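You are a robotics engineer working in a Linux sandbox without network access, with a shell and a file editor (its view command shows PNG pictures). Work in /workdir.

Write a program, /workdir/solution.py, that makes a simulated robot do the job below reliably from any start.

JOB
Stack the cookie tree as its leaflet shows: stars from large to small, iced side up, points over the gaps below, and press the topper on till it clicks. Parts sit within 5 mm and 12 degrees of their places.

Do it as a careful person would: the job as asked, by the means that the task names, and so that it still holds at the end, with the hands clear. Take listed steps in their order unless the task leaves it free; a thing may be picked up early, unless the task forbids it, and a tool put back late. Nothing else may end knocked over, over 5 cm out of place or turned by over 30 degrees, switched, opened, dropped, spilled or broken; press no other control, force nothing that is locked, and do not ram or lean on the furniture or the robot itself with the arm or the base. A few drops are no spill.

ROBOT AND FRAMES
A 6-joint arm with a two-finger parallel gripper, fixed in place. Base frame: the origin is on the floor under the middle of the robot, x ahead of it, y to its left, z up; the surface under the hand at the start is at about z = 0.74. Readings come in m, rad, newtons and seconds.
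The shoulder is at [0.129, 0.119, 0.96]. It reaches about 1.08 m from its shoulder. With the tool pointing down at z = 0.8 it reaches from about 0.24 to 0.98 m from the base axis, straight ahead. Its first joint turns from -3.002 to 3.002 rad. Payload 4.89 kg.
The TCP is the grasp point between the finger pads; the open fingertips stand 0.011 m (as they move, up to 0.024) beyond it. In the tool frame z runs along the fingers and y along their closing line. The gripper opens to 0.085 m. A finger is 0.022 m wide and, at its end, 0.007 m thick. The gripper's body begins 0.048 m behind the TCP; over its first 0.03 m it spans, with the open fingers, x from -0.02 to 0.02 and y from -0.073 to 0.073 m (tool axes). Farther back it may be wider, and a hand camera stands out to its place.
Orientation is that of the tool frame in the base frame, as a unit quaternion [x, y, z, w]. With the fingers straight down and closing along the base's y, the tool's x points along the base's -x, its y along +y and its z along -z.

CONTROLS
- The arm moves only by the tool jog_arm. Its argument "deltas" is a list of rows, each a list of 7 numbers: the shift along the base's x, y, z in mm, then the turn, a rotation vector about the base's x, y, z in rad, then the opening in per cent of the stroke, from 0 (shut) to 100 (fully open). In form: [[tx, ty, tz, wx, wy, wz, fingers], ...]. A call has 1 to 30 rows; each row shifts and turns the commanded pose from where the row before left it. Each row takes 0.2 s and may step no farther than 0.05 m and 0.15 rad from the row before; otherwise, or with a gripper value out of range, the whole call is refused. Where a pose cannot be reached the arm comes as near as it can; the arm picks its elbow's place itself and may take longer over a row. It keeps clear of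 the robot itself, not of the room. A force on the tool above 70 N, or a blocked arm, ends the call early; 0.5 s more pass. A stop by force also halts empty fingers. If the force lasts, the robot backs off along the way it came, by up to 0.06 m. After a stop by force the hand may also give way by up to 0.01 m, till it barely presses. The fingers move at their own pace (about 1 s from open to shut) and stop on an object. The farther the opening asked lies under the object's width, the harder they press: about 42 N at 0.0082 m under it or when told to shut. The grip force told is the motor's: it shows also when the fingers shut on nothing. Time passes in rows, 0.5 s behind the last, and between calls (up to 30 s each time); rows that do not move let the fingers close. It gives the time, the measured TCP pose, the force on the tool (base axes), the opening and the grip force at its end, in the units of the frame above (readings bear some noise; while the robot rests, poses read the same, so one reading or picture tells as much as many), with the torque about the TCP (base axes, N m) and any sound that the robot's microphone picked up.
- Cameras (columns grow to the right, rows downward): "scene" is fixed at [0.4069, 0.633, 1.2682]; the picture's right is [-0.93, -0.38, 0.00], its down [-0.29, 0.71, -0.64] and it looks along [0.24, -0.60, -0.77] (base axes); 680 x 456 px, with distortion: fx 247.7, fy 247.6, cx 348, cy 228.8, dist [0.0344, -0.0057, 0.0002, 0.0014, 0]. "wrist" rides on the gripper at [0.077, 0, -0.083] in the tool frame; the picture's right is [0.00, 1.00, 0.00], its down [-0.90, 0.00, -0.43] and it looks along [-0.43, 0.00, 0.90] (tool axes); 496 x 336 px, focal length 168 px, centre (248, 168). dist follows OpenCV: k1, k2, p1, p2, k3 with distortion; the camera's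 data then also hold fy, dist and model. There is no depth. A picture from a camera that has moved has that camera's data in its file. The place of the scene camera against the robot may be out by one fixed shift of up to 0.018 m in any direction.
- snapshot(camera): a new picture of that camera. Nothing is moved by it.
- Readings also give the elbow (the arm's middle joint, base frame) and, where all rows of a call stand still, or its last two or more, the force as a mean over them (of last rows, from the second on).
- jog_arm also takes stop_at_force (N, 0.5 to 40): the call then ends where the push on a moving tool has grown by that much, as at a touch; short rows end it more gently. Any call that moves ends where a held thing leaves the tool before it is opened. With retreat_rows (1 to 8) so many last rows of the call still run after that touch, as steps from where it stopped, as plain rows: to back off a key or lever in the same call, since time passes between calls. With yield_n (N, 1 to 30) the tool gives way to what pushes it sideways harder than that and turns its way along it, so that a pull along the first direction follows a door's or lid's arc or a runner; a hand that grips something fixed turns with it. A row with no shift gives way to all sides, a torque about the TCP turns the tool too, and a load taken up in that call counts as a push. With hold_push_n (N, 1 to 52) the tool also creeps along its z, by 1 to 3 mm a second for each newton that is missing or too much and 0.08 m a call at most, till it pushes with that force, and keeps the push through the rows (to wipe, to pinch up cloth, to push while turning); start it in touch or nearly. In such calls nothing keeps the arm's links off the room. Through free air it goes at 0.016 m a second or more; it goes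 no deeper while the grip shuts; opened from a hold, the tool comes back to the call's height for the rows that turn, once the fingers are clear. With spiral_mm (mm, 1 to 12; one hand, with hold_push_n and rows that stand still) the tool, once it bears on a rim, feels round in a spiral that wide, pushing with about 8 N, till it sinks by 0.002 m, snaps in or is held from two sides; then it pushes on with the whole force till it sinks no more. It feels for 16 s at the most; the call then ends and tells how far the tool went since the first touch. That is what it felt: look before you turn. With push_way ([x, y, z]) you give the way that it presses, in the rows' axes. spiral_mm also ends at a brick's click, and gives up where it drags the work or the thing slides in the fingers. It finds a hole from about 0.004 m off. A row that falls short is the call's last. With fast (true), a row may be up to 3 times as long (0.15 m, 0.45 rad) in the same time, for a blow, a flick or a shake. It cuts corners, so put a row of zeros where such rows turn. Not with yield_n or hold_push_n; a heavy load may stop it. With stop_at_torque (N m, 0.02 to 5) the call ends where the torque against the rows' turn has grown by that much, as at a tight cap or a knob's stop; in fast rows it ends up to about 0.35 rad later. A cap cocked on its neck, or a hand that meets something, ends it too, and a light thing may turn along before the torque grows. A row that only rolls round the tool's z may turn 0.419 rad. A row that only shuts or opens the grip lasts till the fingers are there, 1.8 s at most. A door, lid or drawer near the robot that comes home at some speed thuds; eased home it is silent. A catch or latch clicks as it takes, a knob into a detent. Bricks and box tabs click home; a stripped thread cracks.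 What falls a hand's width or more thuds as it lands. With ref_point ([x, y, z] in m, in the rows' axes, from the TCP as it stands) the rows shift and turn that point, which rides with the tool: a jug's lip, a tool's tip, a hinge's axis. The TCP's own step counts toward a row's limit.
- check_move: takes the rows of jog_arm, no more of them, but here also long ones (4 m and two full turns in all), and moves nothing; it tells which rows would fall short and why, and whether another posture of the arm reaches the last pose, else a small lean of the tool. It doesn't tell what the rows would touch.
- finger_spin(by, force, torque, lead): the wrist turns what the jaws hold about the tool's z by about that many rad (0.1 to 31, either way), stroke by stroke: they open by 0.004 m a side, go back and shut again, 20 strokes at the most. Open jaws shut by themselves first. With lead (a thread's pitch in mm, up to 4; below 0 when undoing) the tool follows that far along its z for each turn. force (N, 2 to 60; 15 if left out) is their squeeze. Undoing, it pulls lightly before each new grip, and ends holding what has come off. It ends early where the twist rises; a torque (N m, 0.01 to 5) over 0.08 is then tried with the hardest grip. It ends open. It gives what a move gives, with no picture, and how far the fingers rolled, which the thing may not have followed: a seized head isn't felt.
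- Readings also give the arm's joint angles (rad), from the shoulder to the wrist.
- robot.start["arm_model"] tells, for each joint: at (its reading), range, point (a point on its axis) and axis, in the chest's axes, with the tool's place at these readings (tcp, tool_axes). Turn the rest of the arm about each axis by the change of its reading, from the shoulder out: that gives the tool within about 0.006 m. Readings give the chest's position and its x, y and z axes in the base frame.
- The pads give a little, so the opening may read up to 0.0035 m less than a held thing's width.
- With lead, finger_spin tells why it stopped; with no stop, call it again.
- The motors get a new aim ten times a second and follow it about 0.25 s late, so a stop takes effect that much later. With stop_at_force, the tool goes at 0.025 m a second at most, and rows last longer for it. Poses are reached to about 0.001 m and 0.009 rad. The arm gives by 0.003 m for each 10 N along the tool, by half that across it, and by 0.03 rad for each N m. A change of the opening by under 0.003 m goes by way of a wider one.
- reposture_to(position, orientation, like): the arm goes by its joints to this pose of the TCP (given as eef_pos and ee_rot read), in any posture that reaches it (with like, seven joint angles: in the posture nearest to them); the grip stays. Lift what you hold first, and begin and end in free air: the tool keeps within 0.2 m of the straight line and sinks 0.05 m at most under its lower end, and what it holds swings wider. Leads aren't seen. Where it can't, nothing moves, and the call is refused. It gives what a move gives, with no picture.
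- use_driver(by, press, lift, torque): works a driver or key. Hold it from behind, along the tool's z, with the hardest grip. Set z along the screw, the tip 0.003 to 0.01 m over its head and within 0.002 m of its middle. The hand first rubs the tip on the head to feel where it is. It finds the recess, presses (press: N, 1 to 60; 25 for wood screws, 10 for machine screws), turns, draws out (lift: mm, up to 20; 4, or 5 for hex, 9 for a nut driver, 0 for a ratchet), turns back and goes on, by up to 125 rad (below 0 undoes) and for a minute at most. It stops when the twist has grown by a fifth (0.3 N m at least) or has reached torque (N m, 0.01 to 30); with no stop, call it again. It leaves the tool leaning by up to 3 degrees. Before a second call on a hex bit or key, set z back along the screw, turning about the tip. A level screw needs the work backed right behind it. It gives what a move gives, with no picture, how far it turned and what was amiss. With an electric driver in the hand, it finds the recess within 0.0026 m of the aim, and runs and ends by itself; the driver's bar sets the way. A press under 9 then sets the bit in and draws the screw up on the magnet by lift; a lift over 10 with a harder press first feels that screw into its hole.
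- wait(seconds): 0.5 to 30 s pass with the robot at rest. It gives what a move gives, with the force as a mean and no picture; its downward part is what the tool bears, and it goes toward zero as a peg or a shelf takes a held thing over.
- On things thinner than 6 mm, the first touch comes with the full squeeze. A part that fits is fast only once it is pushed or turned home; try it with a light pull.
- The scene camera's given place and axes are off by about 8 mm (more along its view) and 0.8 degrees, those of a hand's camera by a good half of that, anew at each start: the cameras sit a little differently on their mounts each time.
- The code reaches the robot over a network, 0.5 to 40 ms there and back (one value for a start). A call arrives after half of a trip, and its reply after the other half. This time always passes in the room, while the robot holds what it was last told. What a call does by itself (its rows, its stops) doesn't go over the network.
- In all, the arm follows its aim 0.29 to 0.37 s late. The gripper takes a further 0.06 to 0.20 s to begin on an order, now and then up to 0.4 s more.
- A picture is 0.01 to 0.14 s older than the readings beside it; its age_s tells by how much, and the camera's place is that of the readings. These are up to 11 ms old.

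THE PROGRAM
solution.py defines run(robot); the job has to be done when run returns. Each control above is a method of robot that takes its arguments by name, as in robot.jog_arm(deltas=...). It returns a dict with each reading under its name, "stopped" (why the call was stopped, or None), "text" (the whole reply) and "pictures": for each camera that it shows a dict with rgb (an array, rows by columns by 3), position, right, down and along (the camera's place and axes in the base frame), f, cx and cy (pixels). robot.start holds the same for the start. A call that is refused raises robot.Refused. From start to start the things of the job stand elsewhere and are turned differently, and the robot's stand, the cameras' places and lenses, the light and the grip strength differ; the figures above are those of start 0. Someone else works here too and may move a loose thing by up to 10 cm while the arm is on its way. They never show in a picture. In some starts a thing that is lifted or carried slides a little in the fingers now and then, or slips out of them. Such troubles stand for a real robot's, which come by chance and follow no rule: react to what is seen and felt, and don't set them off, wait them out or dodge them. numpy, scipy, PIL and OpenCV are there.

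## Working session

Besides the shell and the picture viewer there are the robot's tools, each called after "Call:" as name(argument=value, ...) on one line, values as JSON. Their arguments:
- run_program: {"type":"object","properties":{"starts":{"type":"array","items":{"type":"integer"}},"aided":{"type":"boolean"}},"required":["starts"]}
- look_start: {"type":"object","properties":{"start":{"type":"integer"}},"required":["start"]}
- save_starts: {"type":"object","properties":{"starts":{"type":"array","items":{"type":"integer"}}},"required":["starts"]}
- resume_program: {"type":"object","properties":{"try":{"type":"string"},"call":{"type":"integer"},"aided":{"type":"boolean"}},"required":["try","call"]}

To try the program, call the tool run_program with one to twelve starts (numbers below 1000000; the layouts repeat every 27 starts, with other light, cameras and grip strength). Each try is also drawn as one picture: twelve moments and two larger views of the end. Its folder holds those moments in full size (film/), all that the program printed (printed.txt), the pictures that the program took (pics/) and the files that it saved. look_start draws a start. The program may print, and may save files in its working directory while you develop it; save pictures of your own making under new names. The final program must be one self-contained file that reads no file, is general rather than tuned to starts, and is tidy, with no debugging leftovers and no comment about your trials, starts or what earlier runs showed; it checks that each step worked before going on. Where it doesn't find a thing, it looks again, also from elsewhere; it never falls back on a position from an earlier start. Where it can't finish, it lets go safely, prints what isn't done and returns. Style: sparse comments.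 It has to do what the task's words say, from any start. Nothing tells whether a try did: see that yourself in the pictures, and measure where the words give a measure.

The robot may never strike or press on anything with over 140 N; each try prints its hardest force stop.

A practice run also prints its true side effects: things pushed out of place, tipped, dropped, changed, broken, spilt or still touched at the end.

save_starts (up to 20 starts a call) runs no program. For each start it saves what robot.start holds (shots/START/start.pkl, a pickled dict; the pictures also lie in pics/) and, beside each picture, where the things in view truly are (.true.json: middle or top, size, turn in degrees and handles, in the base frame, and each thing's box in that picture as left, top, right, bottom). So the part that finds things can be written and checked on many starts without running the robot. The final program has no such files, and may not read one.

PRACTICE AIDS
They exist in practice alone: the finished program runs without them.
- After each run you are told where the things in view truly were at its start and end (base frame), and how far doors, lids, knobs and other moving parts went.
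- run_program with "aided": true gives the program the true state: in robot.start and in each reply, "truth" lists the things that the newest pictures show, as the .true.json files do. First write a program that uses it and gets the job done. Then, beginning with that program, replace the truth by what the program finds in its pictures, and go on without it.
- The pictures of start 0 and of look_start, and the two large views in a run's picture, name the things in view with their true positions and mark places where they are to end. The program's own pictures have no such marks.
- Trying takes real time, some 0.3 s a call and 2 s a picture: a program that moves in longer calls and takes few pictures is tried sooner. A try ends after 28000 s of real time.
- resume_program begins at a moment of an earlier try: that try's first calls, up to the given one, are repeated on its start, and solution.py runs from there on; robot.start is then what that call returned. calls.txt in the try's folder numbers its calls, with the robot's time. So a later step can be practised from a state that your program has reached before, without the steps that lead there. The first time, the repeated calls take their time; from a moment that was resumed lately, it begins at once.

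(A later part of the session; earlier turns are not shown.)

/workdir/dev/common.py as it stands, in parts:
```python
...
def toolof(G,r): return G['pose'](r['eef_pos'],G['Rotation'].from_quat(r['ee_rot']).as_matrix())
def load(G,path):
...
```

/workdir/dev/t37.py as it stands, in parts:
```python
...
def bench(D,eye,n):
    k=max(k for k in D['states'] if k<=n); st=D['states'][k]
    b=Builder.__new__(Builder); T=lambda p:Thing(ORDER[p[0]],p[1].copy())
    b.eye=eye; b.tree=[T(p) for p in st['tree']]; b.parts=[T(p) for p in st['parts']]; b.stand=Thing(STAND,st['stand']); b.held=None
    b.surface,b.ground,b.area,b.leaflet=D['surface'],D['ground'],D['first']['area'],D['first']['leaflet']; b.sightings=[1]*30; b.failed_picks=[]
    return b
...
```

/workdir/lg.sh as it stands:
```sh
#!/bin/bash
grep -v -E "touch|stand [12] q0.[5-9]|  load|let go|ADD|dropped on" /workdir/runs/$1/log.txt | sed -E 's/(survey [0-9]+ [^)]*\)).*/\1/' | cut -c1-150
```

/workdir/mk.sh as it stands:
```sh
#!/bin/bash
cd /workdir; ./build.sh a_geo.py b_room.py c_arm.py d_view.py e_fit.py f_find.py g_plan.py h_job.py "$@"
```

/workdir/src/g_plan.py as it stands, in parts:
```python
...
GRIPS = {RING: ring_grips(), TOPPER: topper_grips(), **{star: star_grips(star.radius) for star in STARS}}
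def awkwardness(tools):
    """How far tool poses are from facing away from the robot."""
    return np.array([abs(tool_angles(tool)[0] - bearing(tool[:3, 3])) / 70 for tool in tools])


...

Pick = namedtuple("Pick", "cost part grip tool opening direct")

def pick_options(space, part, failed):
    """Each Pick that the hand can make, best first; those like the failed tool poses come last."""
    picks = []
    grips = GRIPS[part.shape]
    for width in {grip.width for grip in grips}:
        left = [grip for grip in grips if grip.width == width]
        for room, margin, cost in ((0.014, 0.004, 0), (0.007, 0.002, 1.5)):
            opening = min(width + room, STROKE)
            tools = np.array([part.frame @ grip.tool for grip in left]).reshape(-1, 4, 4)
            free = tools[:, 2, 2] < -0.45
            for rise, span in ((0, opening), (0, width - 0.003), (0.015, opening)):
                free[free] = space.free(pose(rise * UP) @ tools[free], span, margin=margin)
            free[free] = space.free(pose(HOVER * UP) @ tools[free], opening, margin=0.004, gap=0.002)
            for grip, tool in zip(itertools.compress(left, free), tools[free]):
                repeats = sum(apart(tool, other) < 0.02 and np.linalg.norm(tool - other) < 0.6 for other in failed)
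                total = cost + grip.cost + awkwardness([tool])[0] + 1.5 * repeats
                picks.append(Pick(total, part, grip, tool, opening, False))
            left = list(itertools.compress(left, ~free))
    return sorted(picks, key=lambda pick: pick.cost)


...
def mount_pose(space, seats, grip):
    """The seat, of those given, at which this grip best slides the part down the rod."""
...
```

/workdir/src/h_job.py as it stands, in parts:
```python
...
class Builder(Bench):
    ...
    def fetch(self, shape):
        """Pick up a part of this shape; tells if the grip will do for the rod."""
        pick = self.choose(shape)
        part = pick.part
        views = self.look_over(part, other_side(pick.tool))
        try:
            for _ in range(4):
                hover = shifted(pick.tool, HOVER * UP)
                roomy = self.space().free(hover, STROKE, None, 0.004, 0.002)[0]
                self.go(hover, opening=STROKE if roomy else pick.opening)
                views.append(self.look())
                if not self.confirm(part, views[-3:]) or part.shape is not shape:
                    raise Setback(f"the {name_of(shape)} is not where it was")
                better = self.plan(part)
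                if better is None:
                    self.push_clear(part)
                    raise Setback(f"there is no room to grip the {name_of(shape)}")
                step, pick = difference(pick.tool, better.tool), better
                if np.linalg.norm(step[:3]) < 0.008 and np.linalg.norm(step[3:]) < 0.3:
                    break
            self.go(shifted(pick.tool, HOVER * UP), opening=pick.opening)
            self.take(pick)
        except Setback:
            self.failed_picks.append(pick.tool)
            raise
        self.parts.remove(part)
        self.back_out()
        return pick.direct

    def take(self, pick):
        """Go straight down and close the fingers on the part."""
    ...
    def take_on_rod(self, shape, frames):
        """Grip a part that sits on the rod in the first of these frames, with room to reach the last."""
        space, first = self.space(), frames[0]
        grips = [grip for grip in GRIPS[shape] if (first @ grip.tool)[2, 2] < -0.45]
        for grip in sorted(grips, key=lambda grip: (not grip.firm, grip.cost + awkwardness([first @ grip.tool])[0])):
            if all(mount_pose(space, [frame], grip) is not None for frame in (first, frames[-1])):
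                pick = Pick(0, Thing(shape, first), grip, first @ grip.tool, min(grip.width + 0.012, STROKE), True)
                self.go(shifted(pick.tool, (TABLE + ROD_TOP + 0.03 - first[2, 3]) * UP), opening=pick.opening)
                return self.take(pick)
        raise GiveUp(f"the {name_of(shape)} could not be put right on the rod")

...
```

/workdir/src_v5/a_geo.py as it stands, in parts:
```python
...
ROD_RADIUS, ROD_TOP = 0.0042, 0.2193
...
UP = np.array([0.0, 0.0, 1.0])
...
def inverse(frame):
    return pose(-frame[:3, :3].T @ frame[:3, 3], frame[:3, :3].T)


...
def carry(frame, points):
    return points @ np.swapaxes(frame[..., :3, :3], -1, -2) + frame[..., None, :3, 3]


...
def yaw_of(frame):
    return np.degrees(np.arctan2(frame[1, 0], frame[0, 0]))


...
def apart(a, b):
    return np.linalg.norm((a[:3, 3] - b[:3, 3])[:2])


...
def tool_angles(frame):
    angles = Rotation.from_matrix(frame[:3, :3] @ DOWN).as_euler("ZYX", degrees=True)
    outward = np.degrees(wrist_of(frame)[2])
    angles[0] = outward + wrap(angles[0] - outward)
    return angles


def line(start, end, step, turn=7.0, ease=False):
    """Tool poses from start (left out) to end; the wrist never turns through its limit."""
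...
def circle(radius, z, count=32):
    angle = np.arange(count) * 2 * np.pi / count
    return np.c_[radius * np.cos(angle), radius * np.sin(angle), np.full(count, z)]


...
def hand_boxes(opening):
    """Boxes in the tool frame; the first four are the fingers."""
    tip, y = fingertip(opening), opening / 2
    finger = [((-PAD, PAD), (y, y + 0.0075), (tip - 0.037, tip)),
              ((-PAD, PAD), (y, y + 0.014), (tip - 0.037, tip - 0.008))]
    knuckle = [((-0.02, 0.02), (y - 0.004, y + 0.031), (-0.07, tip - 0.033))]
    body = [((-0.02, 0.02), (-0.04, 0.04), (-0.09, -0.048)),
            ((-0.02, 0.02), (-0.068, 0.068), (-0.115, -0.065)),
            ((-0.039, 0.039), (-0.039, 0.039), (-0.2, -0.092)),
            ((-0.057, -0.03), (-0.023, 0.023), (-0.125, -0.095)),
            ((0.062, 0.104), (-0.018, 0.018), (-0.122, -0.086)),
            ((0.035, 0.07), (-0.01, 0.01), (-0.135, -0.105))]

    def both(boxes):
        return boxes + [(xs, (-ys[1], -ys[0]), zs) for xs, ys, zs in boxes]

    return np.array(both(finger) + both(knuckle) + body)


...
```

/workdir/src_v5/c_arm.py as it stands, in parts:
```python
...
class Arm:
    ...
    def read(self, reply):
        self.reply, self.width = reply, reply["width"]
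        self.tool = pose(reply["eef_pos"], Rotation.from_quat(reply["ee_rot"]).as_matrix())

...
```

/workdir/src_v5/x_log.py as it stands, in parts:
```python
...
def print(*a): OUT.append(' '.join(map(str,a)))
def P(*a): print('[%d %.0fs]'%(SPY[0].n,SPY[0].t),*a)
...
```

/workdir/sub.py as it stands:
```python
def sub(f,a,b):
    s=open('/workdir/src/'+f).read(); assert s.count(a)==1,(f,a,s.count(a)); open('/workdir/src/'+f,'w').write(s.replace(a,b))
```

Call:
run_program(starts=[66,67,68,69,70,71], aided=true)

```text
start 66: the program ran to its end; ended at 2195 s after 1088 calls; force stops 0; side effects: none; picture: runs/031_start66/film.png
truly, at the start (base frame, m): tree stand middle [0.742, 0.151, 0.849], turned -93.0 degrees; fondant ring middle [0.563, 0.321, 0.745], turned -123.0 degrees; star cookie middle [0.97, 0.449, 0.752], turned 46.0 degrees; fondant ring middle [0.715, 0.493, 0.753], turned -88.0 degrees; star cookie middle [0.802, -0.283, 0.75], turned -175.0 degrees; fondant ring middle [0.871, 0.168, 0.745], turned 157.0 degrees; star cookie middle [0.884, 0.015, 0.754], turned -180.0 degrees; fondant ring middle [0.674, 0.353, 0.753], turned -35.0 degrees; star cookie middle [0.55, 0.413, 0.746], turned 116.0 degrees; fondant ring middle [0.685, -0.248, 0.75], turned 151.0 degrees; star cookie middle [0.551, -0.006, 0.746], turned -161.0 degrees; fondant ring middle [0.916, -0.059, 0.753], turned -17.0 degrees; star cookie middle [0.771, 0.332, 0.754], turned -54.0 degrees; fondant ring middle [0.649, -0.147, 0.751], turned 84.0 degrees; star cookie middle [0.829, 0.51, 0.754], turned 62.0 degrees; fondant ring middle [0.711, -0.31, 0.745], turned -25.0 degrees
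truly, at the end (base frame, m): tree stand middle [0.743, 0.151, 0.849], turned -93.0 degrees; star cookie middle [0.743, 0.151, 0.779], turned -149.0 degrees; star cookie middle [0.743, 0.152, 0.802], turned -117.0 degrees; star cookie middle [0.742, 0.151, 0.824], turned 151.0 degrees; star cookie middle [0.742, 0.151, 0.847], turned -119.0 degrees; star cookie middle [0.743, 0.15, 0.87], turned 90.0 degrees; star cookie middle [0.743, 0.151, 0.893], turned -59.0 degrees; fondant ring middle [0.742, 0.151, 0.904], turned 106.0 degrees; star cookie middle [0.744, 0.151, 0.916], turned 30.0 degrees; fondant ring middle [0.724, 0.104, 0.767], turned 17.0 degrees; star cookie middle [0.592, 0.174, 0.746], turned 179.0 degrees; sugar topper middle [0.574, -0.151, 0.763], turned 126.0 degrees
Trying again: dropped on purpose.
Trying again: dropped on purpose.
Trying again: the 54 mm star is not where it was.
Trying again: the ring had to be pushed clear.
Not done: no ring was found within reach. Not on the tree: ring, 44 mm star, topper.
[1088 2195s] END 14 cpu 262

start 67: the program ran to its end; ended at 2091 s after 1067 calls; force stops 0; side effects: none; picture: runs/031_start67/film.png
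truly, at the start (base frame, m): tree stand middle [0.635, 0.044, 0.849], turned -95.0 degrees; fondant ring middle [0.516, 0.362, 0.75], turned 121.0 degrees; star cookie middle [0.81, 0.477, 0.753], turned 125.0 degrees; fondant ring middle [0.654, 0.359, 0.753], turned 20.0 degrees; star cookie middle [0.88, -0.286, 0.751], turned -168.0 degrees; fondant ring middle [0.575, 0.211, 0.753], turned 24.0 degrees; star cookie middle [0.759, -0.128, 0.754], turned -64.0 degrees; star cookie middle [0.598, 0.46, 0.752], turned 180.0 degrees; fondant ring middle [0.466, -0.269, 0.745], turned -148.0 degrees; star cookie middle [0.593, -0.184, 0.754], turned -19.0 degrees; fondant ring middle [0.513, 0.08, 0.745], turned 11.0 degrees; star cookie middle [0.791, 0.065, 0.746], turned 180.0 degrees; fondant ring middle [0.488, 0.012, 0.745], turned 118.0 degrees; star cookie middle [0.487, 0.171, 0.746], turned -11.0 degrees; fondant ring middle [0.749, -0.244, 0.753], turned -133.0 degrees; star cookie middle [0.652, -0.288, 0.754], turned -49.0 degrees
truly, at the end (base frame, m): tree stand middle [0.635, 0.044, 0.849], turned -95.0 degrees; fondant ring middle [0.516, 0.362, 0.75], turned 122.0 degrees; star cookie middle [0.634, 0.044, 0.779], turned 103.0 degrees; star cookie middle [0.636, 0.043, 0.802], turned 132.0 degrees; star cookie middle [0.636, 0.043, 0.824], turned -138.0 degrees; star cookie middle [0.635, 0.043, 0.847], turned 132.0 degrees; star cookie middle [0.623, -0.139, 0.754], turned -45.0 degrees; star cookie middle [0.792, 0.065, 0.746], turned -178.0 degrees; fondant ring middle [0.595, 0.22, 0.753], turned 139.0 degrees; star cookie middle [0.487, 0.171, 0.746], turned -11.0 degrees; fondant ring middle [0.749, -0.244, 0.753], turned -133.0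 degrees; star cookie middle [0.652, -0.288, 0.754], turned -49.0 degrees; sugar topper middle [0.685, -0.419, 0.763], turned 49.0 degrees
[1042 2042s]   TURN 84 mm star
Trying again: the fingers met something on the way down.
[1056 2068s]   TURN 84 mm star
Trying again: the 84 mm star had to be put right.
Not done: the 84 mm star could not be put on. Not on the tree: 84 mm star, ring, 74 mm star, ring, 64 mm star, ring, 54 mm star, ring, 44 mm star, topper.
[1067 2091s] END 7 cpu 132

start 68: the program ran to its end; ended at 3440 s after 1741 calls; force stops 0; side effects: none; picture: runs/031_start68/film.png
truly, at the start (base frame, m): tree stand middle [0.682, 0.143, 0.849], turned -176.0 degrees; fondant ring middle [0.579, 0.577, 0.745], turned 160.0 degrees; star cookie middle [0.882, 0.498, 0.754], turned 72.0 degrees; fondant ring middle [0.765, 0.327, 0.753], turned -98.0 degrees; star cookie middle [0.851, -0.162, 0.754], turned 118.0 degrees; fondant ring middle [0.462, 0.212, 0.745], turned 135.0 degrees; star cookie middle [0.844, 0.029, 0.754], turned -154.0 degrees; fondant ring middle [0.628, 0.02, 0.753], turned -36.0 degrees; star cookie middle [0.725, 0.41, 0.754], turned 50.0 degrees; fondant ring middle [0.559, 0.088, 0.745], turned -6.0 degrees; star cookie middle [0.724, -0.293, 0.746], turned -107.0 degrees; fondant ring middle [0.871, -0.28, 0.745], turned 170.0 degrees; star cookie middle [0.826, 0.154, 0.746], turned 27.0 degrees; fondant ring middle [0.731, -0.06, 0.753], turned -103.0 degrees; star cookie middle [0.461, 0.415, 0.746], turned 129.0 degrees; fondant ring middle [0.536, -0.058, 0.745], turned -128.0 degrees
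truly, at the end (base frame, m): tree stand middle [0.682, 0.143, 0.849], turned -176.0 degrees; star cookie middle [0.682, 0.143, 0.779], turned 15.0 degrees; star cookie middle [0.683, 0.143, 0.802], turned 160.0 degrees; star cookie middle [0.683, 0.143, 0.824], turned -164.0 degrees; star cookie middle [0.683, 0.143, 0.847], turned 46.0 degrees; star cookie middle [0.683, 0.142, 0.87], turned -104.0 degrees; fondant ring middle [0.683, 0.143, 0.927], turned -164.0 degrees; star cookie middle [0.683, 0.143, 0.893], turned -134.0 degrees; star cookie middle [0.683, 0.143, 0.916], turned 76.0 degrees; star cookie middle [0.682, 0.143, 0.939], turned 46.0 degrees; sugar topper middle [0.904, 0.038, 0.759], turned -169.0 degrees; pastry board middle [0.755, -0.105, 0.744], turned -90.0 degrees; cookie tree leaflet middle [1.025, 0.159, 0.873], turned -89.0 degrees
Trying again: the topper is not where it was.
Trying again: the topper is not where it was.
Trying again: the topper had to be pushed clear.
Trying again: the topper is not where it was.
Not done: the topper could not be put on. Not on the tree: topper.
[1741 3440s] END 16 cpu 282

start 69: the program ran to its end; ended at 1838 s after 982 calls; force stops 0; side effects: none; picture: runs/031_start69/film.png
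truly, at the start (base frame, m): tree stand middle [0.584, 0.134, 0.849], turned 0.0 degrees; fondant ring middle [0.73, 0.461, 0.753], turned -49.0 degrees; star cookie middle [0.731, 0.549, 0.751], turned -176.0 degrees; fondant ring middle [0.511, 0.526, 0.751], turned 160.0 degrees; star cookie middle [0.42, -0.056, 0.746], turned -44.0 degrees; fondant ring middle [0.641, 0.509, 0.753], turned 172.0 degrees; star cookie middle [0.725, -0.089, 0.754], turned -49.0 degrees; fondant ring middle [0.42, 0.212, 0.745], turned -149.0 degrees; star cookie middle [0.728, 0.318, 0.754], turned 3.0 degrees; fondant ring middle [0.469, 0.171, 0.745], turned 29.0 degrees; star cookie middle [0.632, -0.292, 0.752], turned 169.0 degrees; fondant ring middle [0.623, -0.098, 0.753], turned -71.0 degrees; star cookie middle [0.412, 0.463, 0.746], turned -34.0 degrees; fondant ring middle [0.61, -0.178, 0.753], turned -14.0 degrees; star cookie middle [0.628, 0.331, 0.754], turned -37.0 degrees; fondant ring middle [0.625, -0.017, 0.753], turned 147.0 degrees
truly, at the end (base frame, m): tree stand middle [0.584, 0.134, 0.849], turned 0.0 degrees; star cookie middle [0.584, 0.134, 0.779], turned 90.0 degrees; star cookie middle [0.585, 0.134, 0.802], turned 60.0 degrees; star cookie middle [0.583, 0.134, 0.824], turned -33.0 degrees; star cookie middle [0.583, 0.135, 0.847], turned -120.0 degrees; star cookie middle [0.584, 0.134, 0.87], turned -150.0 degrees; star cookie middle [0.584, 0.134, 0.893], turned -60.0 degrees; star cookie middle [0.584, 0.133, 0.916], turned -90.0 degrees; star cookie middle [0.584, 0.135, 0.939], turned 0.0 degrees; sugar topper middle [0.584, 0.134, 0.97], turned -90.0 degrees
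Trying again: dropped on purpose.
Trying again: dropped on purpose.
Trying again: dropped on purpose.
Trying again: dropped on purpose.
Trying again: dropped on purpose.
[982 1838s] END 17 cpu 141

start 70: the program ran to its end; ended at 1312 s after 650 calls; force stops 0; side effects: none; picture: runs/031_start70/film.png
truly, at the start (base frame, m): tree stand middle [0.557, 0.082, 0.849], turned -88.0 degrees; fondant ring middle [0.623, 0.394, 0.753], turned 95.0 degrees; star cookie middle [0.783, 0.458, 0.754], turned 85.0 degrees; fondant ring middle [0.673, 0.296, 0.753], turned 20.0 degrees; star cookie middle [0.767, -0.281, 0.754], turned 156.0 degrees; fondant ring middle [0.688, 0.109, 0.745], turned -91.0 degrees; star cookie middle [0.73, -0.085, 0.754], turned -37.0 degrees; fondant ring middle [0.513, 0.268, 0.753], turned -178.0 degrees; star cookie middle [0.757, 0.283, 0.754], turned -79.0 degrees; fondant ring middle [0.516, 0.193, 0.75], turned 160.0 degrees; star cookie middle [0.402, -0.086, 0.746], turned -156.0 degrees; fondant ring middle [0.603, -0.177, 0.753], turned 55.0 degrees; star cookie middle [0.409, 0.35, 0.746], turned -66.0 degrees; fondant ring middle [0.568, -0.343, 0.745], turned -164.0 degrees; star cookie middle [0.675, 0.521, 0.746], turned 92.0 degrees; fondant ring middle [0.397, 0.073, 0.745], turned 96.0 degrees
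truly, at the end (base frame, m): tree stand middle [0.557, 0.082, 0.849], turned -88.0 degrees; star cookie middle [0.556, 0.082, 0.779], turned 88.0 degrees; fondant ring middle [0.556, 0.082, 0.813], turned 40.0 degrees; star cookie middle [0.556, 0.082, 0.802], turned -121.0 degrees; fondant ring middle [0.694, 0.112, 0.745], turned -102.0 degrees; star cookie middle [0.643, 0.081, 0.763], turned -43.0 degrees; star cookie middle [0.757, 0.283, 0.754], turned -79.0 degrees; fondant ring middle [0.441, 0.196, 0.745], turned 160.0 degrees; star cookie middle [0.402, -0.086, 0.746], turned -156.0 degrees; fondant ring middle [0.603, -0.177, 0.753], turned 55.0 degrees; star cookie middle [0.409, 0.35, 0.746], turned -66.0 degrees; fondant ring middle [0.568, -0.343, 0.745], turned -164.0 degrees; star cookie middle [0.675, 0.521, 0.746], turned 92.0 degrees; fondant ring middle [0.397, 0.073, 0.745], turned 96.0 degrees; star cookie middle [0.442, -0.185, 0.746], turned 11.0 degrees; sugar topper middle [0.706, 0.016, 0.763], turned 79.0 degrees
Trying again: the 94 mm star had to be pushed clear.
Trying again: the 94 mm star had to be pushed clear.
Trying again: the 94 mm star had to be pushed clear.
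Trying again: the 94 mm star had to be pushed clear.
Not done: the 94 mm star could not be put on. Not on the tree: 94 mm star, ring, 84 mm star, ring, 74 mm star, ring, 64 mm star, ring, 54 mm star, ring, 44 mm star, topper.
[650 1312s] END 5 cpu 143

start 71: the program ran to its end; ended at 2483 s after 1267 calls; force stops 0; side effects: none; picture: runs/031_start71/film.png
truly, at the start (base frame, m): tree stand middle [0.7, 0.24, 0.849], turned -90.0 degrees; fondant ring middle [0.615, 0.547, 0.753], turned 35.0 degrees; star cookie middle [0.74, 0.55, 0.754], turned -177.0 degrees; fondant ring middle [0.543, 0.239, 0.745], turned -3.0 degrees; star cookie middle [0.863, -0.074, 0.754], turned 42.0 degrees; fondant ring middle [0.678, 0.712, 0.745], turned -48.0 degrees; star cookie middle [0.857, 0.252, 0.746], turned -4.0 degrees; fondant ring middle [0.592, 0.188, 0.745], turned -178.0 degrees; star cookie middle [0.854, 0.371, 0.754], turned 178.0 degrees; fondant ring middle [0.839, 0.169, 0.745], turned 149.0 degrees; star cookie middle [0.691, -0.031, 0.754], turned 8.0 degrees; fondant ring middle [0.503, 0.179, 0.745], turned 104.0 degrees; star cookie middle [0.618, 0.415, 0.754], turned 106.0 degrees; fondant ring middle [0.826, 0.088, 0.753], turned -166.0 degrees; star cookie middle [0.715, 0.433, 0.754], turned -90.0 degrees; fondant ring middle [0.681, -0.124, 0.753], turned 27.0 degrees
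truly, at the end (base frame, m): tree stand middle [0.7, 0.24, 0.849], turned -90.0 degrees; star cookie middle [0.7, 0.24, 0.779], turned -151.0 degrees; star cookie middle [0.699, 0.24, 0.802], turned 60.0 degrees; fondant ring middle [0.701, 0.239, 0.927], turned 123.0 degrees; star cookie middle [0.701, 0.24, 0.824], turned -90.0 degrees; star cookie middle [0.701, 0.24, 0.847], turned -121.0 degrees; star cookie middle [0.701, 0.24, 0.87], turned 150.0 degrees; star cookie middle [0.7, 0.241, 0.893], turned 61.0 degrees; star cookie middle [0.7, 0.24, 0.916], turned -87.0 degrees; fondant ring middle [0.7, 0.241, 0.904], turned 49.0 degrees; star cookie middle [0.701, 0.24, 0.939], turned 0.0 degrees; sugar topper middle [0.7, 0.24, 0.97], turned 90.0 degrees
Trying again: dropped on purpose.
Trying again: dropped on purpose.
Trying again: dropped on purpose.
Trying again: stopped in row 13: the held thing left the tool.
Trying again: dropped on purpose.
[1267 2483s] END 17 cpu 174
```

```bash
cd /workdir; grep -c DROP runs/031_*/log.txt; echo == 67; ./lg.sh 031_start67 | tail -62 | cut -c1-130
```

```text
runs/031_start66/log.txt:13
runs/031_start67/log.txt:8
runs/031_start68/log.txt:15
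runs/031_start69/log.txt:13
runs/031_start70/log.txt:5
runs/031_start71/log.txt:13
== 67
[860 1648s]   fetched True style 34 74 1 ang [-47.  56.   1.] w 0.0736 off [0.  0.  0.3]
[878 1681s]   inspect True 1 74s(0.636,0.043,0.8639 l0 q0.56) q0.56 dyaw -0.4 dz -0.1
[890 1700s]   tree surplus 3 turn 102 1(1) 0(0) 1(0) 17(16) -0(0)
[890 1700s]   OFF 74 mm star
[891 1705s]   take 74s(0.636,0.043,0.8640 l0 q0.00) TRUE d[ 1.  0. -0.] tilt 0 size 74
[904 1736s]   aside 74s(0.624,-0.138,0.7480 l0 q0.00)
[904 1736s]   OFF ring
[906 1742s]   take r(0.636,0.043,0.8530 l0 q0.00) TRUE d[ 1.  0. -1.] tilt 0 size 24
[917 1771s]   aside r(0.596,0.220,0.7480 l0 q0.00)
[917 1771s]   OFF 84 mm star
[919 1777s]   take 84s(0.636,0.043,0.8410 l0 q0.00) TRUE d[-0. -1. -0.] tilt 0 size 84
Trying again: the fingers met something on the way down.
[929 1799s]   inspect True 2 84s(0.636,0.043,0.8415 l0 q0.62) q0.62 dyaw 15.7 dz 0.5
[929 1799s]   TURN 84 mm star
[930 1801s]   take 84s(0.636,0.043,0.8415 l0 q0.00) TRUE d[-0. -1.  0.] tilt 0 size 84
Trying again: the fingers met something on the way down.
[940 1823s]   inspect True 2 84s(0.635,0.043,0.8416 l0 q0.60) q0.60 dyaw 15.8 dz 0.6
[940 1823s]   TURN 84 mm star
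[941 1825s]   take 84s(0.636,0.043,0.8415 l0 q0.00) TRUE d[-0. -1.  1.] tilt 0 size 84
Trying again: the fingers met something on the way down.
[952 1848s]   inspect True 2 84s(0.636,0.043,0.8416 l0 q0.61) q0.61 dyaw 15.8 dz 0.6
[952 1848s]   TURN 84 mm star
[953 1850s]   take 84s(0.636,0.043,0.8415 l0 q0.00) TRUE d[-0. -1.  1.] tilt 0 size 84
Trying again: the fingers met something on the way down.
[963 1872s]   inspect True 2 84s(0.636,0.043,0.8415 l0 q0.60) q0.60 dyaw 15.8 dz 0.5
[963 1872s]   TURN 84 mm star
[964 1874s]   take 84s(0.636,0.043,0.8415 l0 q0.00) TRUE d[-0. -1.  1.] tilt 0 size 84
Trying again: the fingers met something on the way down.
[974 1896s]   inspect True 2 84s(0.636,0.043,0.8414 l0 q0.61) q0.61 dyaw 15.8 dz 0.4
[974 1896s]   TURN 84 mm star
[975 1898s]   take 84s(0.636,0.043,0.8415 l0 q0.00) TRUE d[-0. -1.  1.] tilt 0 size 84
Trying again: the fingers met something on the way down.
[985 1920s]   inspect True 2 84s(0.636,0.043,0.8415 l0 q0.61) q0.61 dyaw 15.8 dz 0.5
[985 1920s]   TURN 84 mm star
[986 1922s]   take 84s(0.636,0.043,0.8415 l0 q0.00) TRUE d[-0. -1.  0.] tilt 0 size 84
Trying again: the fingers met something on the way down.
[997 1945s]   inspect True 2 84s(0.636,0.043,0.8414 l0 q0.62) q0.62 dyaw 15.9 dz 0.4
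[997 1945s]   TURN 84 mm star
[998 1947s]   take 84s(0.636,0.043,0.8415 l0 q0.00) TRUE d[-0. -1.  0.] tilt 0 size 84
Trying again: the fingers met something on the way down.
[1009 1970s]   inspect True 2 84s(0.636,0.043,0.8415 l0 q0.61) q0.61 dyaw 15.8 dz 0.5
[1009 1970s]   TURN 84 mm star
[1010 1972s]   take 84s(0.636,0.043,0.8415 l0 q0.00) TRUE d[-0. -1.  0.] tilt 0 size 84
Trying again: the fingers met something on the way down.
[1020 1994s]   inspect True 2 84s(0.636,0.043,0.8415 l0 q0.61) q0.61 dyaw 15.9 dz 0.5
[1020 1994s]   TURN 84 mm star
[1021 1996s]   take 84s(0.636,0.043,0.8415 l0 q0.00) TRUE d[-0. -1.  1.] tilt 0 size 84
Trying again: the fingers met something on the way down.
[1031 2018s]   inspect True 2 84s(0.636,0.043,0.8415 l0 q0.63) q0.63 dyaw 15.8 dz 0.5
[1031 2018s]   TURN 84 mm star
[1032 2020s]   take 84s(0.636,0.043,0.8415 l0 q0.00) TRUE d[-0. -1.  0.] tilt 0 size 84
Trying again: the fingers met something on the way down.
[1042 2042s]   inspect True 2 84s(0.635,0.043,0.8416 l0 q0.60) q0.60 dyaw 15.8 dz 0.6
[1042 2042s]   TURN 84 mm star
[1043 2044s]   take 84s(0.636,0.043,0.8415 l0 q0.00) TRUE d[-0. -1.  1.] tilt 0 size 84
Trying again: the fingers met something on the way down.
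[1056 2068s]   inspect True 2 84s(0.636,0.043,0.8416 l0 q0.61) q0.61 dyaw 15.8 dz 0.6
[1056 2068s]   TURN 84 mm star
[1057 2070s]   take 84s(0.636,0.043,0.8415 l0 q0.00) TRUE d[-0. -1.  1.] tilt 0 size 84
Trying again: the 84 mm star had to be put right.
Not done: the 84 mm star could not be put on. Not on the tree: 84 mm star, ring, 74 mm star, ring, 64 mm star, ring, 54 mm star, r
[1067 2091s] END 7 cpu 132
```

```bash
cd /workdir; grep -E "tree surplus|DROP" runs/031_start67/log.txt | cut -c1-120; sed -n '/^\[917 /,/^\[940 /p' runs/031_start67/log.txt | cut -c1-150 | head -14; cat > dev/t66.py <<'E'
from t37 import *
import t37; globals().update(vars(t37))
D,eye=load(G,'/workdir/runs/031_start67/D.pkl')
for n,k,o in D['log']:
    if 918<=n<=922 or 1057<=n<=1066: print(n,{a:b for a,b in k.items() if a!='deltas'},len(k['deltas']),np.round(o['eef_pos'],4),tool_angles(toolof(G,o)).round(),o['width'],o['contact_force'],bool(o['stopped']))
b=bench(D,eye,930); print([round(yaw_of(t.frame)) for t in b.tree[1::2]])
print([(round(x['size'][0]*1e3),x['yaw'],x['centre']) for p in D['pics'] if p['n']==929 for x in p['truth'] if 'star' in x['name']])
E
OMP_NUM_THREADS=1 python dev/t66.py
```

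```text
[35 71s] DROP ring row 4 of 15 [0.574 0.191 0.874] stand [0.635 0.043]
[99 192s] DROP 114 mm star row 7 of 22 [0.697 0.353 0.92 ] stand [0.635 0.043]
[155 289s]   tree surplus 0 turn 90 -0(0)
[166 313s] DROP ring row 3 of 19 [0.505 0.078 0.9  ] stand [0.636 0.043]
[218 411s]   tree surplus 0 turn 90 0(0)
[231 437s] DROP 104 mm star row 8 of 18 [ 0.709 -0.063  0.962] stand [0.636 0.043]
[380 727s]   tree surplus 1 turn 102 0(0) -12(-12)
[453 880s] DROP 94 mm star row 12 of 17 [0.654 0.038 1.02 ] stand [0.636 0.043]
[517 990s]   tree surplus 3 turn 102 1(1) -19(-18) 0(0)
[653 1268s] DROP ring row 7 of 20 [ 0.67  -0.09   0.928] stand [0.636 0.043]
[704 1365s]   tree surplus 0 turn 102 1(1) -0(0) 0(0)
[715 1387s] DROP 84 mm star row 9 of 22 [0.564 0.3   0.934] stand [0.636 0.043]
[789 1521s]   tree surplus 0 turn 102 1(1) 0(0) 1(0) -0(0)
[825 1588s] DROP 74 mm star row 15 of 18 [0.619 0.048 1.007] stand [0.636 0.043]
[890 1700s]   tree surplus 3 turn 102 1(1) 0(0) 1(0) 17(16) -0(0)
[917 1771s]   aside r(0.596,0.220,0.7480 l0 q0.00)
[917 1771s]   OFF 84 mm star
[919 1777s]   take 84s(0.636,0.043,0.8410 l0 q0.00) TRUE d[-0. -1. -0.] tilt 0 size 84
   [921] ['stopped in row 3: touch'] F[-0.4, -0.4, 1.4] w0.0853 z0.8648
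   [922] ['stopped in row 3: touch'] F[-0.8, 0.8, 0.4] w0.0853 z0.8648
Trying again: the fingers met something on the way down.
[929 1799s]   stand 2 q0.56 [ 0.5 -0. ]
[929 1799s]   inspect True 2 84s(0.636,0.043,0.8415 l0 q0.62) q0.62 dyaw 15.7 dz 0.5
[929 1799s]   TURN 84 mm star
[930 1801s]   take 84s(0.636,0.043,0.8415 l0 q0.00) TRUE d[-0. -1.  0.] tilt 0 size 84
   [932] ['stopped in row 3: touch'] F[0.8, 1.4, -0.1] w0.0853 z0.8645
   [933] ['stopped in row 2: touch'] F[-0.6, 0.5, 0.1] w0.0853 z0.8645
Trying again: the fingers met something on the way down.
[940 1823s]   stand 2 q0.55 [0.3 0.4]
918 {} 15 [0.6199 0.0346 1.0099] [ 30. -20.  -0.] 0.0364 [-0.5, 0.1, -0.5] False
919 {} 1 [0.6198 0.0346 1.01  ] [ 30. -20.  -0.] 0.0853 [0.2, -0.7, 0.9] False
920 {'stop_at_force': 6} 15 [0.6193 0.0344 0.8649] [ 30. -20.  -0.] 0.0853 [-1.3, 0.2, 0.3] False
921 {'stop_at_force': 6} 3 [0.6198 0.0342 0.8648] [ 30. -20.  -0.] 0.0853 [-0.4, -0.4, 1.4] True
922 {'stop_at_force': 6} 3 [0.6201 0.0342 0.8648] [ 30. -20.  -0.] 0.0853 [-0.8, 0.8, 0.4] True
1057 {} 6 [0.6195 0.0344 1.0089] [ 28. -20.  -0.] 0.0853 [0.3, 0.0, 0.2] False
1058 {'stop_at_force': 6} 15 [0.6194 0.0348 0.8645] [ 28. -20.  -0.] 0.0853 [-0.4, 1.1, 1.9] False
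1059 {} 1 [0.6193 0.0347 0.8645] [ 28. -20.  -0.] 0.0853 [-0.9, 1.1, -0.2] False
1060 {} 1 [0.6191 0.0344 0.8655] [ 28. -20.   0.] 0.0853 [0.4, -0.5, -0.4] False
1061 {'stop_at_force': 6} 3 [0.6198 0.0346 0.8644] [ 28. -20.  -0.] 0.0853 [-0.3, -0.5, 0.9] True
1062 {'stop_at_force': 6} 2 [0.6192 0.0346 0.8645] [ 28. -20.   0.] 0.0853 [0.5, 0.4, 4.3] False
1063 {} 1 [0.6189 0.0341 0.8647] [ 28. -20.   0.] 0.0749 [-1.3, 0.5, 7.4] False
1064 {} 10 [0.6163 0.0392 0.8647] [ 12. -20.   0.] 0.0749 [-0.1, -0.4, -0.4] False
1065 {} 1 [0.6163 0.0392 0.8647] [ 12. -20.   0.] 0.0851 [1.3, 0.5, -0.8] False
1066 {} 5 [0.6021 0.0356 0.9219] [ 12. -20.   0.] 0.0851 [-0.6, -0.5, 0.4] False
[103, 132, 163]
[(114, 103.0, [0.634, 0.044, 0.779]), (104, 132.0, [0.636, 0.043, 0.802]), (94, -138.0, [0.636, 0.043, 0.824]), (84, 148.0, [0.636, 0.044, 0.847]), (74, -45.0, [0.623, -0.139, 0.754]), (64, -178.0, [0.792, 0.065, 0.746]), (54, -11.0, [0.487, 0.171, 0.746])]
```

```bash
cd /workdir; cat > dev/t67.py <<'E'
from t37 import *
import t37; globals().update(vars(t37))
# rod top in the tool frame at the deepest point of each mount / take
R=[]
for f in sorted(glob.glob('/workdir/runs/0[23][0-9]_*/D.pkl')):
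    D=pickle.load(open(f,'rb'))
    if 'states' not in D or not D['states']: continue
    ks=sorted(D['states'])
    for n,k,o in D['log']:
        st=D['states'][max([q for q in ks if q<=n] or ks[:1])]
        if st['stand'] is None or 'stop_at_force' not in k: continue
        T=toolof(G,o); top=st['stand'][:3,3]+ROD_TOP*UP
        q=carry(inverse(T),top[None])[0]
        if abs(q[1])<.006 and q[2]<-.05 and abs(q[0])<.12: R.append((q[0],q[2],bool(o['stopped']),o['width'],f[14:-6],n))
import matplotlib; matplotlib.use('Agg'); import matplotlib.pyplot as plt
R2=np.array([r[:4] for r in R],float); s=R2[:,2]>0
plt.figure(figsize=(9,7)); plt.scatter(R2[~s,0]*1e3,-R2[~s,1]*1e3,6,'g'); plt.scatter(R2[s,0]*1e3,-R2[s,1]*1e3,14,np.where(R2[s,3]>.083,'b','r'))
for b in hand_boxes(.07)[4:]*1e3: plt.gca().add_patch(plt.Rectangle((b[0,0],-b[2,1]),b[0,1]-b[0,0],b[2,1]-b[2,0],fill=False))
plt.xlim(-130,10); plt.ylim(45,170); plt.gca().set_aspect(1); plt.grid(); plt.savefig('/workdir/pics/s6.png',dpi=90)
E
OMP_NUM_THREADS=1 python dev/t67.py
```

```text
Traceback (most recent call last):
  File "/workdir/dev/t67.py", line 15, in <module>
    import matplotlib; matplotlib.use('Agg'); import matplotlib.pyplot as plt
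    ^^^^^^^^^^^^^^^^^
ModuleNotFoundError: No module named 'matplotlib'
```

```bash
cd /workdir; sed -i '/^import matplotlib/,$d' dev/t67.py; cat >> dev/t67.py <<'E'
im=np.full((700,750,3),255,np.uint8); P=lambda x,z:(int((x*1e3+135)*5),int((185+z*1e3)*5))
for g in range(-130,20,10): cv2.line(im,P(g/1e3,-.19),P(g/1e3,-.04),(225,)*3); cv2.putText(im,str(g),(P(g/1e3,0)[0]-14,695),0,.38,(0,0,0))
for g in range(-180,-40,10): cv2.line(im,P(-.14,g/1e3),P(.02,g/1e3),(225,)*3); cv2.putText(im,str(g),(0,P(0,g/1e3)[1]),0,.38,(0,0,0))
for b in hand_boxes(.07)[4:]: cv2.rectangle(im,P(b[0,0],b[2,0]),P(b[0,1],b[2,1]),(0,0,0))
for x,z,s,w,*_ in sorted(R,key=lambda r:r[2]): cv2.circle(im,P(x,z),3 if s else 2,((255,0,0) if w>.083 else (0,0,255)) if s else (0,170,0),-1)
cv2.imwrite('/workdir/pics/s6.png',im)
print([(round(x*1e3),round(z*1e3),round(w*1e3),f,n) for x,z,s,w,f,n in R if s and -.06<x<-.04 and z<-.075 and '67' not in f][:20])
E
OMP_NUM_THREADS=1 python dev/t67.py
```

```text
[(-53, -83, 75, '020_start4', 221), (-53, -83, 75, '020_start4', 222), (-52, -82, 75, '024_start29', 236), (-52, -83, 75, '024_start29', 237), (-51, -83, 75, '024_start30', 225), (-51, -83, 75, '024_start30', 226), (-51, -83, 74, '024_start35', 228), (-51, -83, 74, '024_start35', 229), (-55, -83, 75, '025_start39', 241), (-54, -83, 75, '025_start41', 249), (-54, -83, 75, '025_start41', 250), (-55, -82, 74, '025_start46', 265), (-56, -82, 74, '025_start46', 266), (-53, -83, 75, '026_start31', 263), (-54, -83, 75, '026_start47', 210), (-53, -83, 75, '026_start51', 247), (-53, -83, 75, '026_start51', 248), (-50, -82, 85, '026_start52', 598), (-50, -83, 85, '026_start52', 599), (-54, -83, 75, '026_start53', 260)]
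```

View /workdir/pics/s6.png

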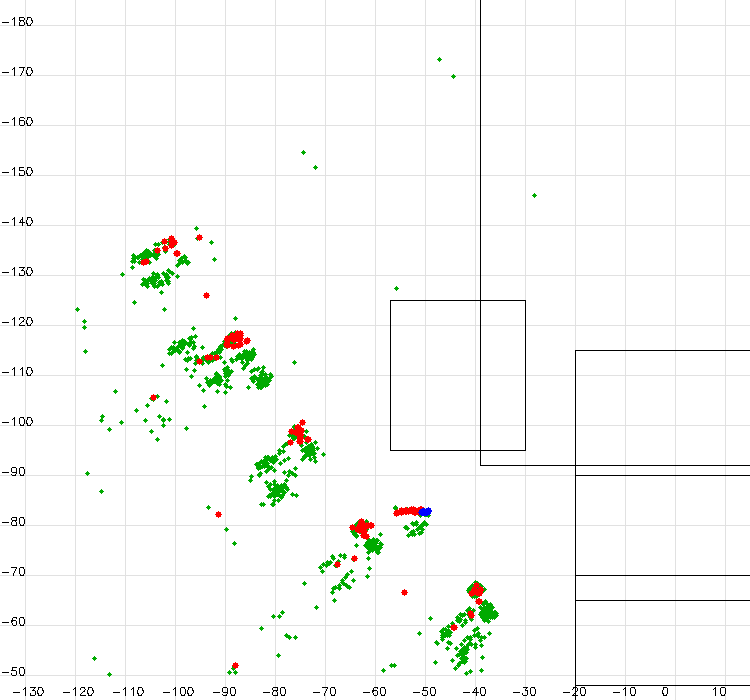

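```bash
cd /workdir; python - <<'E'
from sub import sub
sub('b_room.py' if '(-0.125, -0.095)' in open('src/b_room.py').read() else 'a_geo.py','(-0.125, -0.095)','(-0.125, -0.082)')
sub('g_plan.py','''Pick = namedtuple(''','''def repeats(tool, failed):
    return sum(apart(tool, other) < 0.02 and np.linalg.norm(tool - other) < 0.6 for other in failed)


Pick = namedtuple(''')
sub('g_plan.py','''                repeats = sum(apart(tool, other) < 0.02 and np.linalg.norm(tool - other) < 0.6 for other in failed)
                total = cost + grip.cost + awkwardness([tool])[0] + 1.5 * repeats
''','''                total = cost + grip.cost + awkwardness([tool])[0] + 1.5 * repeats(tool, failed)
''')
sub('h_job.py','''        grips = [grip for grip in GRIPS[shape] if (first @ grip.tool)[2, 2] < -0.45]
        for grip in sorted(grips, key=lambda grip: (not grip.firm, grip.cost + awkwardness([first @ grip.tool])[0])):
            if all(mount_pose(space, [frame], grip) is not None for frame in (first, frames[-1])):
''','''
        def rank(grip):
            tool = first @ grip.tool
            return not grip.firm, grip.cost + awkwardness([tool])[0] + repeats(tool, self.failed_picks)

        for grip in sorted((grip for grip in GRIPS[shape] if (first @ grip.tool)[2, 2] < -0.45), key=rank):
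            if all(mount_pose(space, [frame], grip) is not None for frame in (first, frames[-1])):
''')
sub('h_job.py','''opening=pick.opening)
                return self.take(pick)
''','''opening=pick.opening)
                self.failed_picks.append(pick.tool)
                return self.take(pick)
''')
E
echo == 70; ./lg.sh 031_start70 | sed -n '/DROP 94/,$p' | grep -v "inspect False" | cut -c1-150 | head -40;  echo == 68; ./lg.sh 031_start68 | sed -n '/DROP topper/,$p' | grep -v "inspect False" | cut -c1-150 | head -50; echo == 66; ./lg.sh 031_start66 | tail -22 | cut -c1-150
```

```text
== 70
[333 636s] DROP 94 mm star row 12 of 16 [0.533 0.086 1.023] stand [0.557 0.083]
[341 648s]   stand 2 q0.49 [1.1 0.2]
[355 671s] survey 12 94s(0.637,0.086,0.7574 l22 q0.68)
[359 688s]   PUSH? 94s(0.637,0.085,0.7584 l24 q0.79)
Trying again: the 94 mm star had to be pushed clear.
[371 713s]   stand 2 q0.48 [ 1.8 -0.2]
[385 736s] survey 12 94s(0.637,0.085,0.7583 l24 q0.73)
[389 753s]   PUSH? 94s(0.637,0.085,0.7582 l24 q0.79)
Trying again: the 94 mm star had to be pushed clear.
[401 778s]   stand 2 q0.47 [ 1.3 -0.2]
[415 801s] survey 12 94s(0.637,0.086,0.7583 l24 q0.71)
[421 819s]   take 94s(0.637,0.086,0.7591 l24 q0.69) TRUE d[0. 0. 1.] tilt 24 size 94
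Trying again: the fingers missed the 94 mm star.
[434 840s]   PUSH? 94s(0.640,0.081,0.7573 l23 q0.68)
Trying again: the 94 mm star had to be pushed clear.
[460 889s] survey 12 94s(0.640,0.081,0.7572 l23 q0.68)
[464 905s]   PUSH? 94s(0.640,0.081,0.7571 l23 q0.76)
Trying again: the 94 mm star had to be pushed clear.
[490 953s] survey 12 94s(0.640,0.082,0.7572 l24 q0.68)
[494 969s]   PUSH? 94s(0.640,0.081,0.7573 l23 q0.77)
Trying again: the 94 mm star had to be pushed clear.
[506 993s]   stand 2 q0.49 [ 1.5 -0.3]
[520 1016s] survey 12 94s(0.640,0.081,0.7569 l23 q0.69)
[524 1032s]   PUSH? 94s(0.640,0.081,0.7573 l23 q0.77)
Trying again: the 94 mm star had to be pushed clear.
[536 1058s]   stand 2 q0.49 [1.6 0.2]
[550 1081s] survey 12 94s(0.640,0.081,0.7570 l24 q0.69)
[554 1098s]   PUSH? 94s(0.640,0.081,0.7568 l23 q0.76)
Trying again: the 94 mm star had to be pushed clear.
[580 1147s] survey 12 94s(0.640,0.081,0.7569 l23 q0.69)
[584 1164s]   PUSH? 94s(0.640,0.081,0.7569 l23 q0.76)
Trying again: the 94 mm star had to be pushed clear.
[596 1189s]   stand 2 q0.49 [ 1.7 -0.4]
[610 1212s] survey 12 94s(0.640,0.081,0.7570 l23 q0.68)
[614 1230s]   PUSH? 94s(0.640,0.081,0.7571 l23 q0.78)
Trying again: the 94 mm star had to be pushed clear.
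[626 1256s]   stand 2 q0.49 [1.2 0.2]
[640 1278s] survey 12 94s(0.640,0.081,0.7568 l23 q0.68)
[644 1295s]   PUSH? 94s(0.640,0.081,0.7567 l23 q0.76)
Trying again: the 94 mm star had to be pushed clear.
== 68
[1018 1918s] DROP topper row 7 of 13 [0.7   0.078 0.98 ] stand [0.683 0.143]
[1040 1954s] survey 1 topper(0.887,0.094,0.7408 l7 q0.47)
[1044 1963s]   tree surplus 0 turn 71 4(4) 0(-1) -5(-6) 0(0) 2(0) 2(0) -0(-1) -0(?)
Trying again: the topper is not where it was.
[1052 1983s]   tree surplus 0 turn 71 5(4) 0(-1) -6(-6) 0(0) 2(0) 2(0) 0(-1) -0(?)
Trying again: the topper is not where it was.
[1060 2004s]   tree surplus 0 turn 71 5(4) 0(-1) -6(-6) -0(0) 2(0) 1(0) 0(-1) -0(?)
Trying again: the topper is not where it was.
[1068 2026s]   tree surplus 11 turn 76 0(-1) -5(-6) -11(-11) -5(-5) -2(-5) -4(-5) -6(-6) -5(?)
[1068 2026s]   OFF 44 mm star
[1070 2031s]   take 44s(0.683,0.143,0.9330 l0 q0.00) 
[1085 2057s]   aside 44s(0.640,-0.032,0.7480 l0 q0.00)
[1085 2057s]   OFF ring
[1087 2063s]   take r(0.683,0.143,0.9220 l0 q0.00) TRUE d[-0. -1.  0.] tilt 180 size 24
[1099 2088s]   aside r(0.628,-0.118,0.7480 l0 q0.00)
[1099 2088s]   OFF 54 mm star
[1101 2094s]   take 54s(0.683,0.143,0.9100 l0 q0.00) TRUE d[-0.  0. -0.] tilt 0 size 54
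[1116 2122s]   aside 54s(0.650,0.320,0.7480 l0 q0.00)
[1116 2122s]   OFF ring
[1118 2128s]   take r(0.683,0.143,0.8990 l0 q0.00) TRUE d[1. 1. 0.] tilt 180 size 24
[1133 2157s]   aside r(0.724,-0.034,0.7480 l0 q0.00)
[1133 2157s]   OFF 64 mm star
[1135 2162s]   take 64s(0.683,0.143,0.8870 l0 q0.00) TRUE d[-0.  0. -0.] tilt 0 size 64
[1147 2191s]   aside 64s(0.526,0.344,0.7400 l0 q0.00)
[1147 2191s]   OFF ring
[1149 2197s]   take r(0.683,0.143,0.8760 l0 q0.00) TRUE d[-0.  0.  0.] tilt 0 size 24
[1162 2227s]   aside r(0.628,-0.194,0.7480 l0 q0.00)
[1162 2227s]   OFF 74 mm star
[1164 2232s]   take 74s(0.683,0.143,0.8640 l0 q0.00) TRUE d[-0.  1. -0.] tilt 0 size 74
[1175 2261s]   aside 74s(0.730,-0.144,0.7480 l0 q0.00)
[1175 2261s]   OFF ring
[1177 2267s]   take r(0.683,0.143,0.8530 l0 q0.00) TRUE d[ 1.  0. -1.] tilt 0 size 24
[1188 2296s]   aside r(0.538,0.252,0.7400 l0 q0.00)
[1188 2296s]   OFF 84 mm star
[1190 2301s]   take 84s(0.683,0.143,0.8410 l0 q0.00) TRUE d[-0.  0. -0.] tilt 0 size 84
[1202 2331s]   aside 84s(0.502,0.146,0.7400 l0 q0.00)
[1202 2331s]   OFF ring
[1204 2336s]   take r(0.683,0.143,0.8300 l0 q0.00) TRUE d[-0.  0. -1.] tilt 0 size 24
[1215 2367s]   aside r(0.800,0.004,0.7480 l0 q0.00)
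[1215 2367s]   OFF 94 mm star
[1217 2372s]   take 94s(0.683,0.143,0.8180 l0 q0.00) TRUE d[-0. -1. -0.] tilt 0 size 94
[1232 2408s]   aside 94s(0.410,0.462,0.7400 l0 q0.00)
[1239 2420s]   take 94s(0.410,0.462,0.7400 l0 q0.77) TRUE d[ 0. -0.  0.] tilt 0 size 94
[1245 2429s]   fetched True style 20 51 1 ang [ 60. -20.  -0.] w 0.0508 off [0.6 0.  0.8]
[1259 2458s]   inspect True 1 94s(0.682,0.142,0.8196 l0 q0.63) q0.63 dyaw 0.1 dz 1.6
[1266 2474s]   take r(0.800,0.004,0.7480 l0 q0.96) TRUE d[-0. -0.  0.] tilt 0 size 24
[1270 2481s]   fetched True style 34 24 1 ang [  7. -34.  -0.] w 0.0226 off [ 0.5  0.  -0.1]
[1283 2506s]   inspect True 1 r(0.682,0.142,0.8305 l0 q0.76) q0.76 dyaw 0.8 dz 0.5
[1290 2518s]   take 84s(0.502,0.145,0.7400 l0 q0.70) TRUE d[-0. -1.  0.] tilt 0 size 84
[1294 2526s]   fetched True style 20 46 1 ang [ 15. -20.   0.] w 0.0459 off [-0.  0. -0.]
== 66
[923 1849s]   fetched False style 43 49 1 ang [ 32. -42.   0.] w 0.0488 off [0.3 0.  0.8]
[929 1863s]   aside 54s(0.570,0.276,0.7400 l0 q0.00)
Trying again: the 54 mm star is not where it was.
[940 1885s]   take 54s(0.562,0.267,0.7400 l0 q0.70) TRUE d[ 0. -1.  0.] tilt 0 size 54
[944 1892s]   fetched True style 20 49 1 ang [ 45. -20.  -0.] w 0.0489 off [-0.4  0.   0.3]
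[961 1918s]   inspect True 1 54s(0.744,0.151,0.9093 l0 q0.63) q0.63 dyaw 0.4 dz -0.7
[966 1926s]   tree surplus 0 turn 90 0(1) 2(3) -1(1) 2(1) 1(0) 1(1) -0(0)
[980 1950s] survey 3 r(0.725,0.104,0.7616 l4 q0.94)
[984 1963s]   PUSH? r(0.725,0.103,0.7623 l1 q0.94)
[998 1989s] survey 3 r(0.978,-0.058,0.7515 l60 q0.63)
[1002 2003s]   PUSH? r(0.889,-0.234,0.7509 l31 q0.55)
Trying again: the ring had to be pushed clear.
[1015 2038s]   inspect False 2 r(0.744,0.150,0.9208 l0 q0.28) q0.28 dyaw 0.1 dz -1.2
[1029 2061s] survey 3 r(0.725,0.103,0.7618 l3 q0.93)
[1033 2076s]   PUSH? r(0.725,0.103,0.7620 l3 q0.93)
[1047 2101s] survey 3 r(0.722,0.104,0.7488 l56 q0.54)
[1051 2113s]   PUSH? r(0.718,0.101,0.7580 l46 q0.53)
[1065 2138s] survey 3 r(0.721,0.100,0.7487 l75 q0.52)
[1083 2176s] survey 3 r(0.724,0.103,0.7618 l3 q0.92)
[1087 2189s]   PUSH? r(0.724,0.103,0.7623 l2 q0.88)
Not done: no ring was found within reach. Not on the tree: ring, 44 mm star, topper.
[1088 2195s] END 14 cpu 262
```

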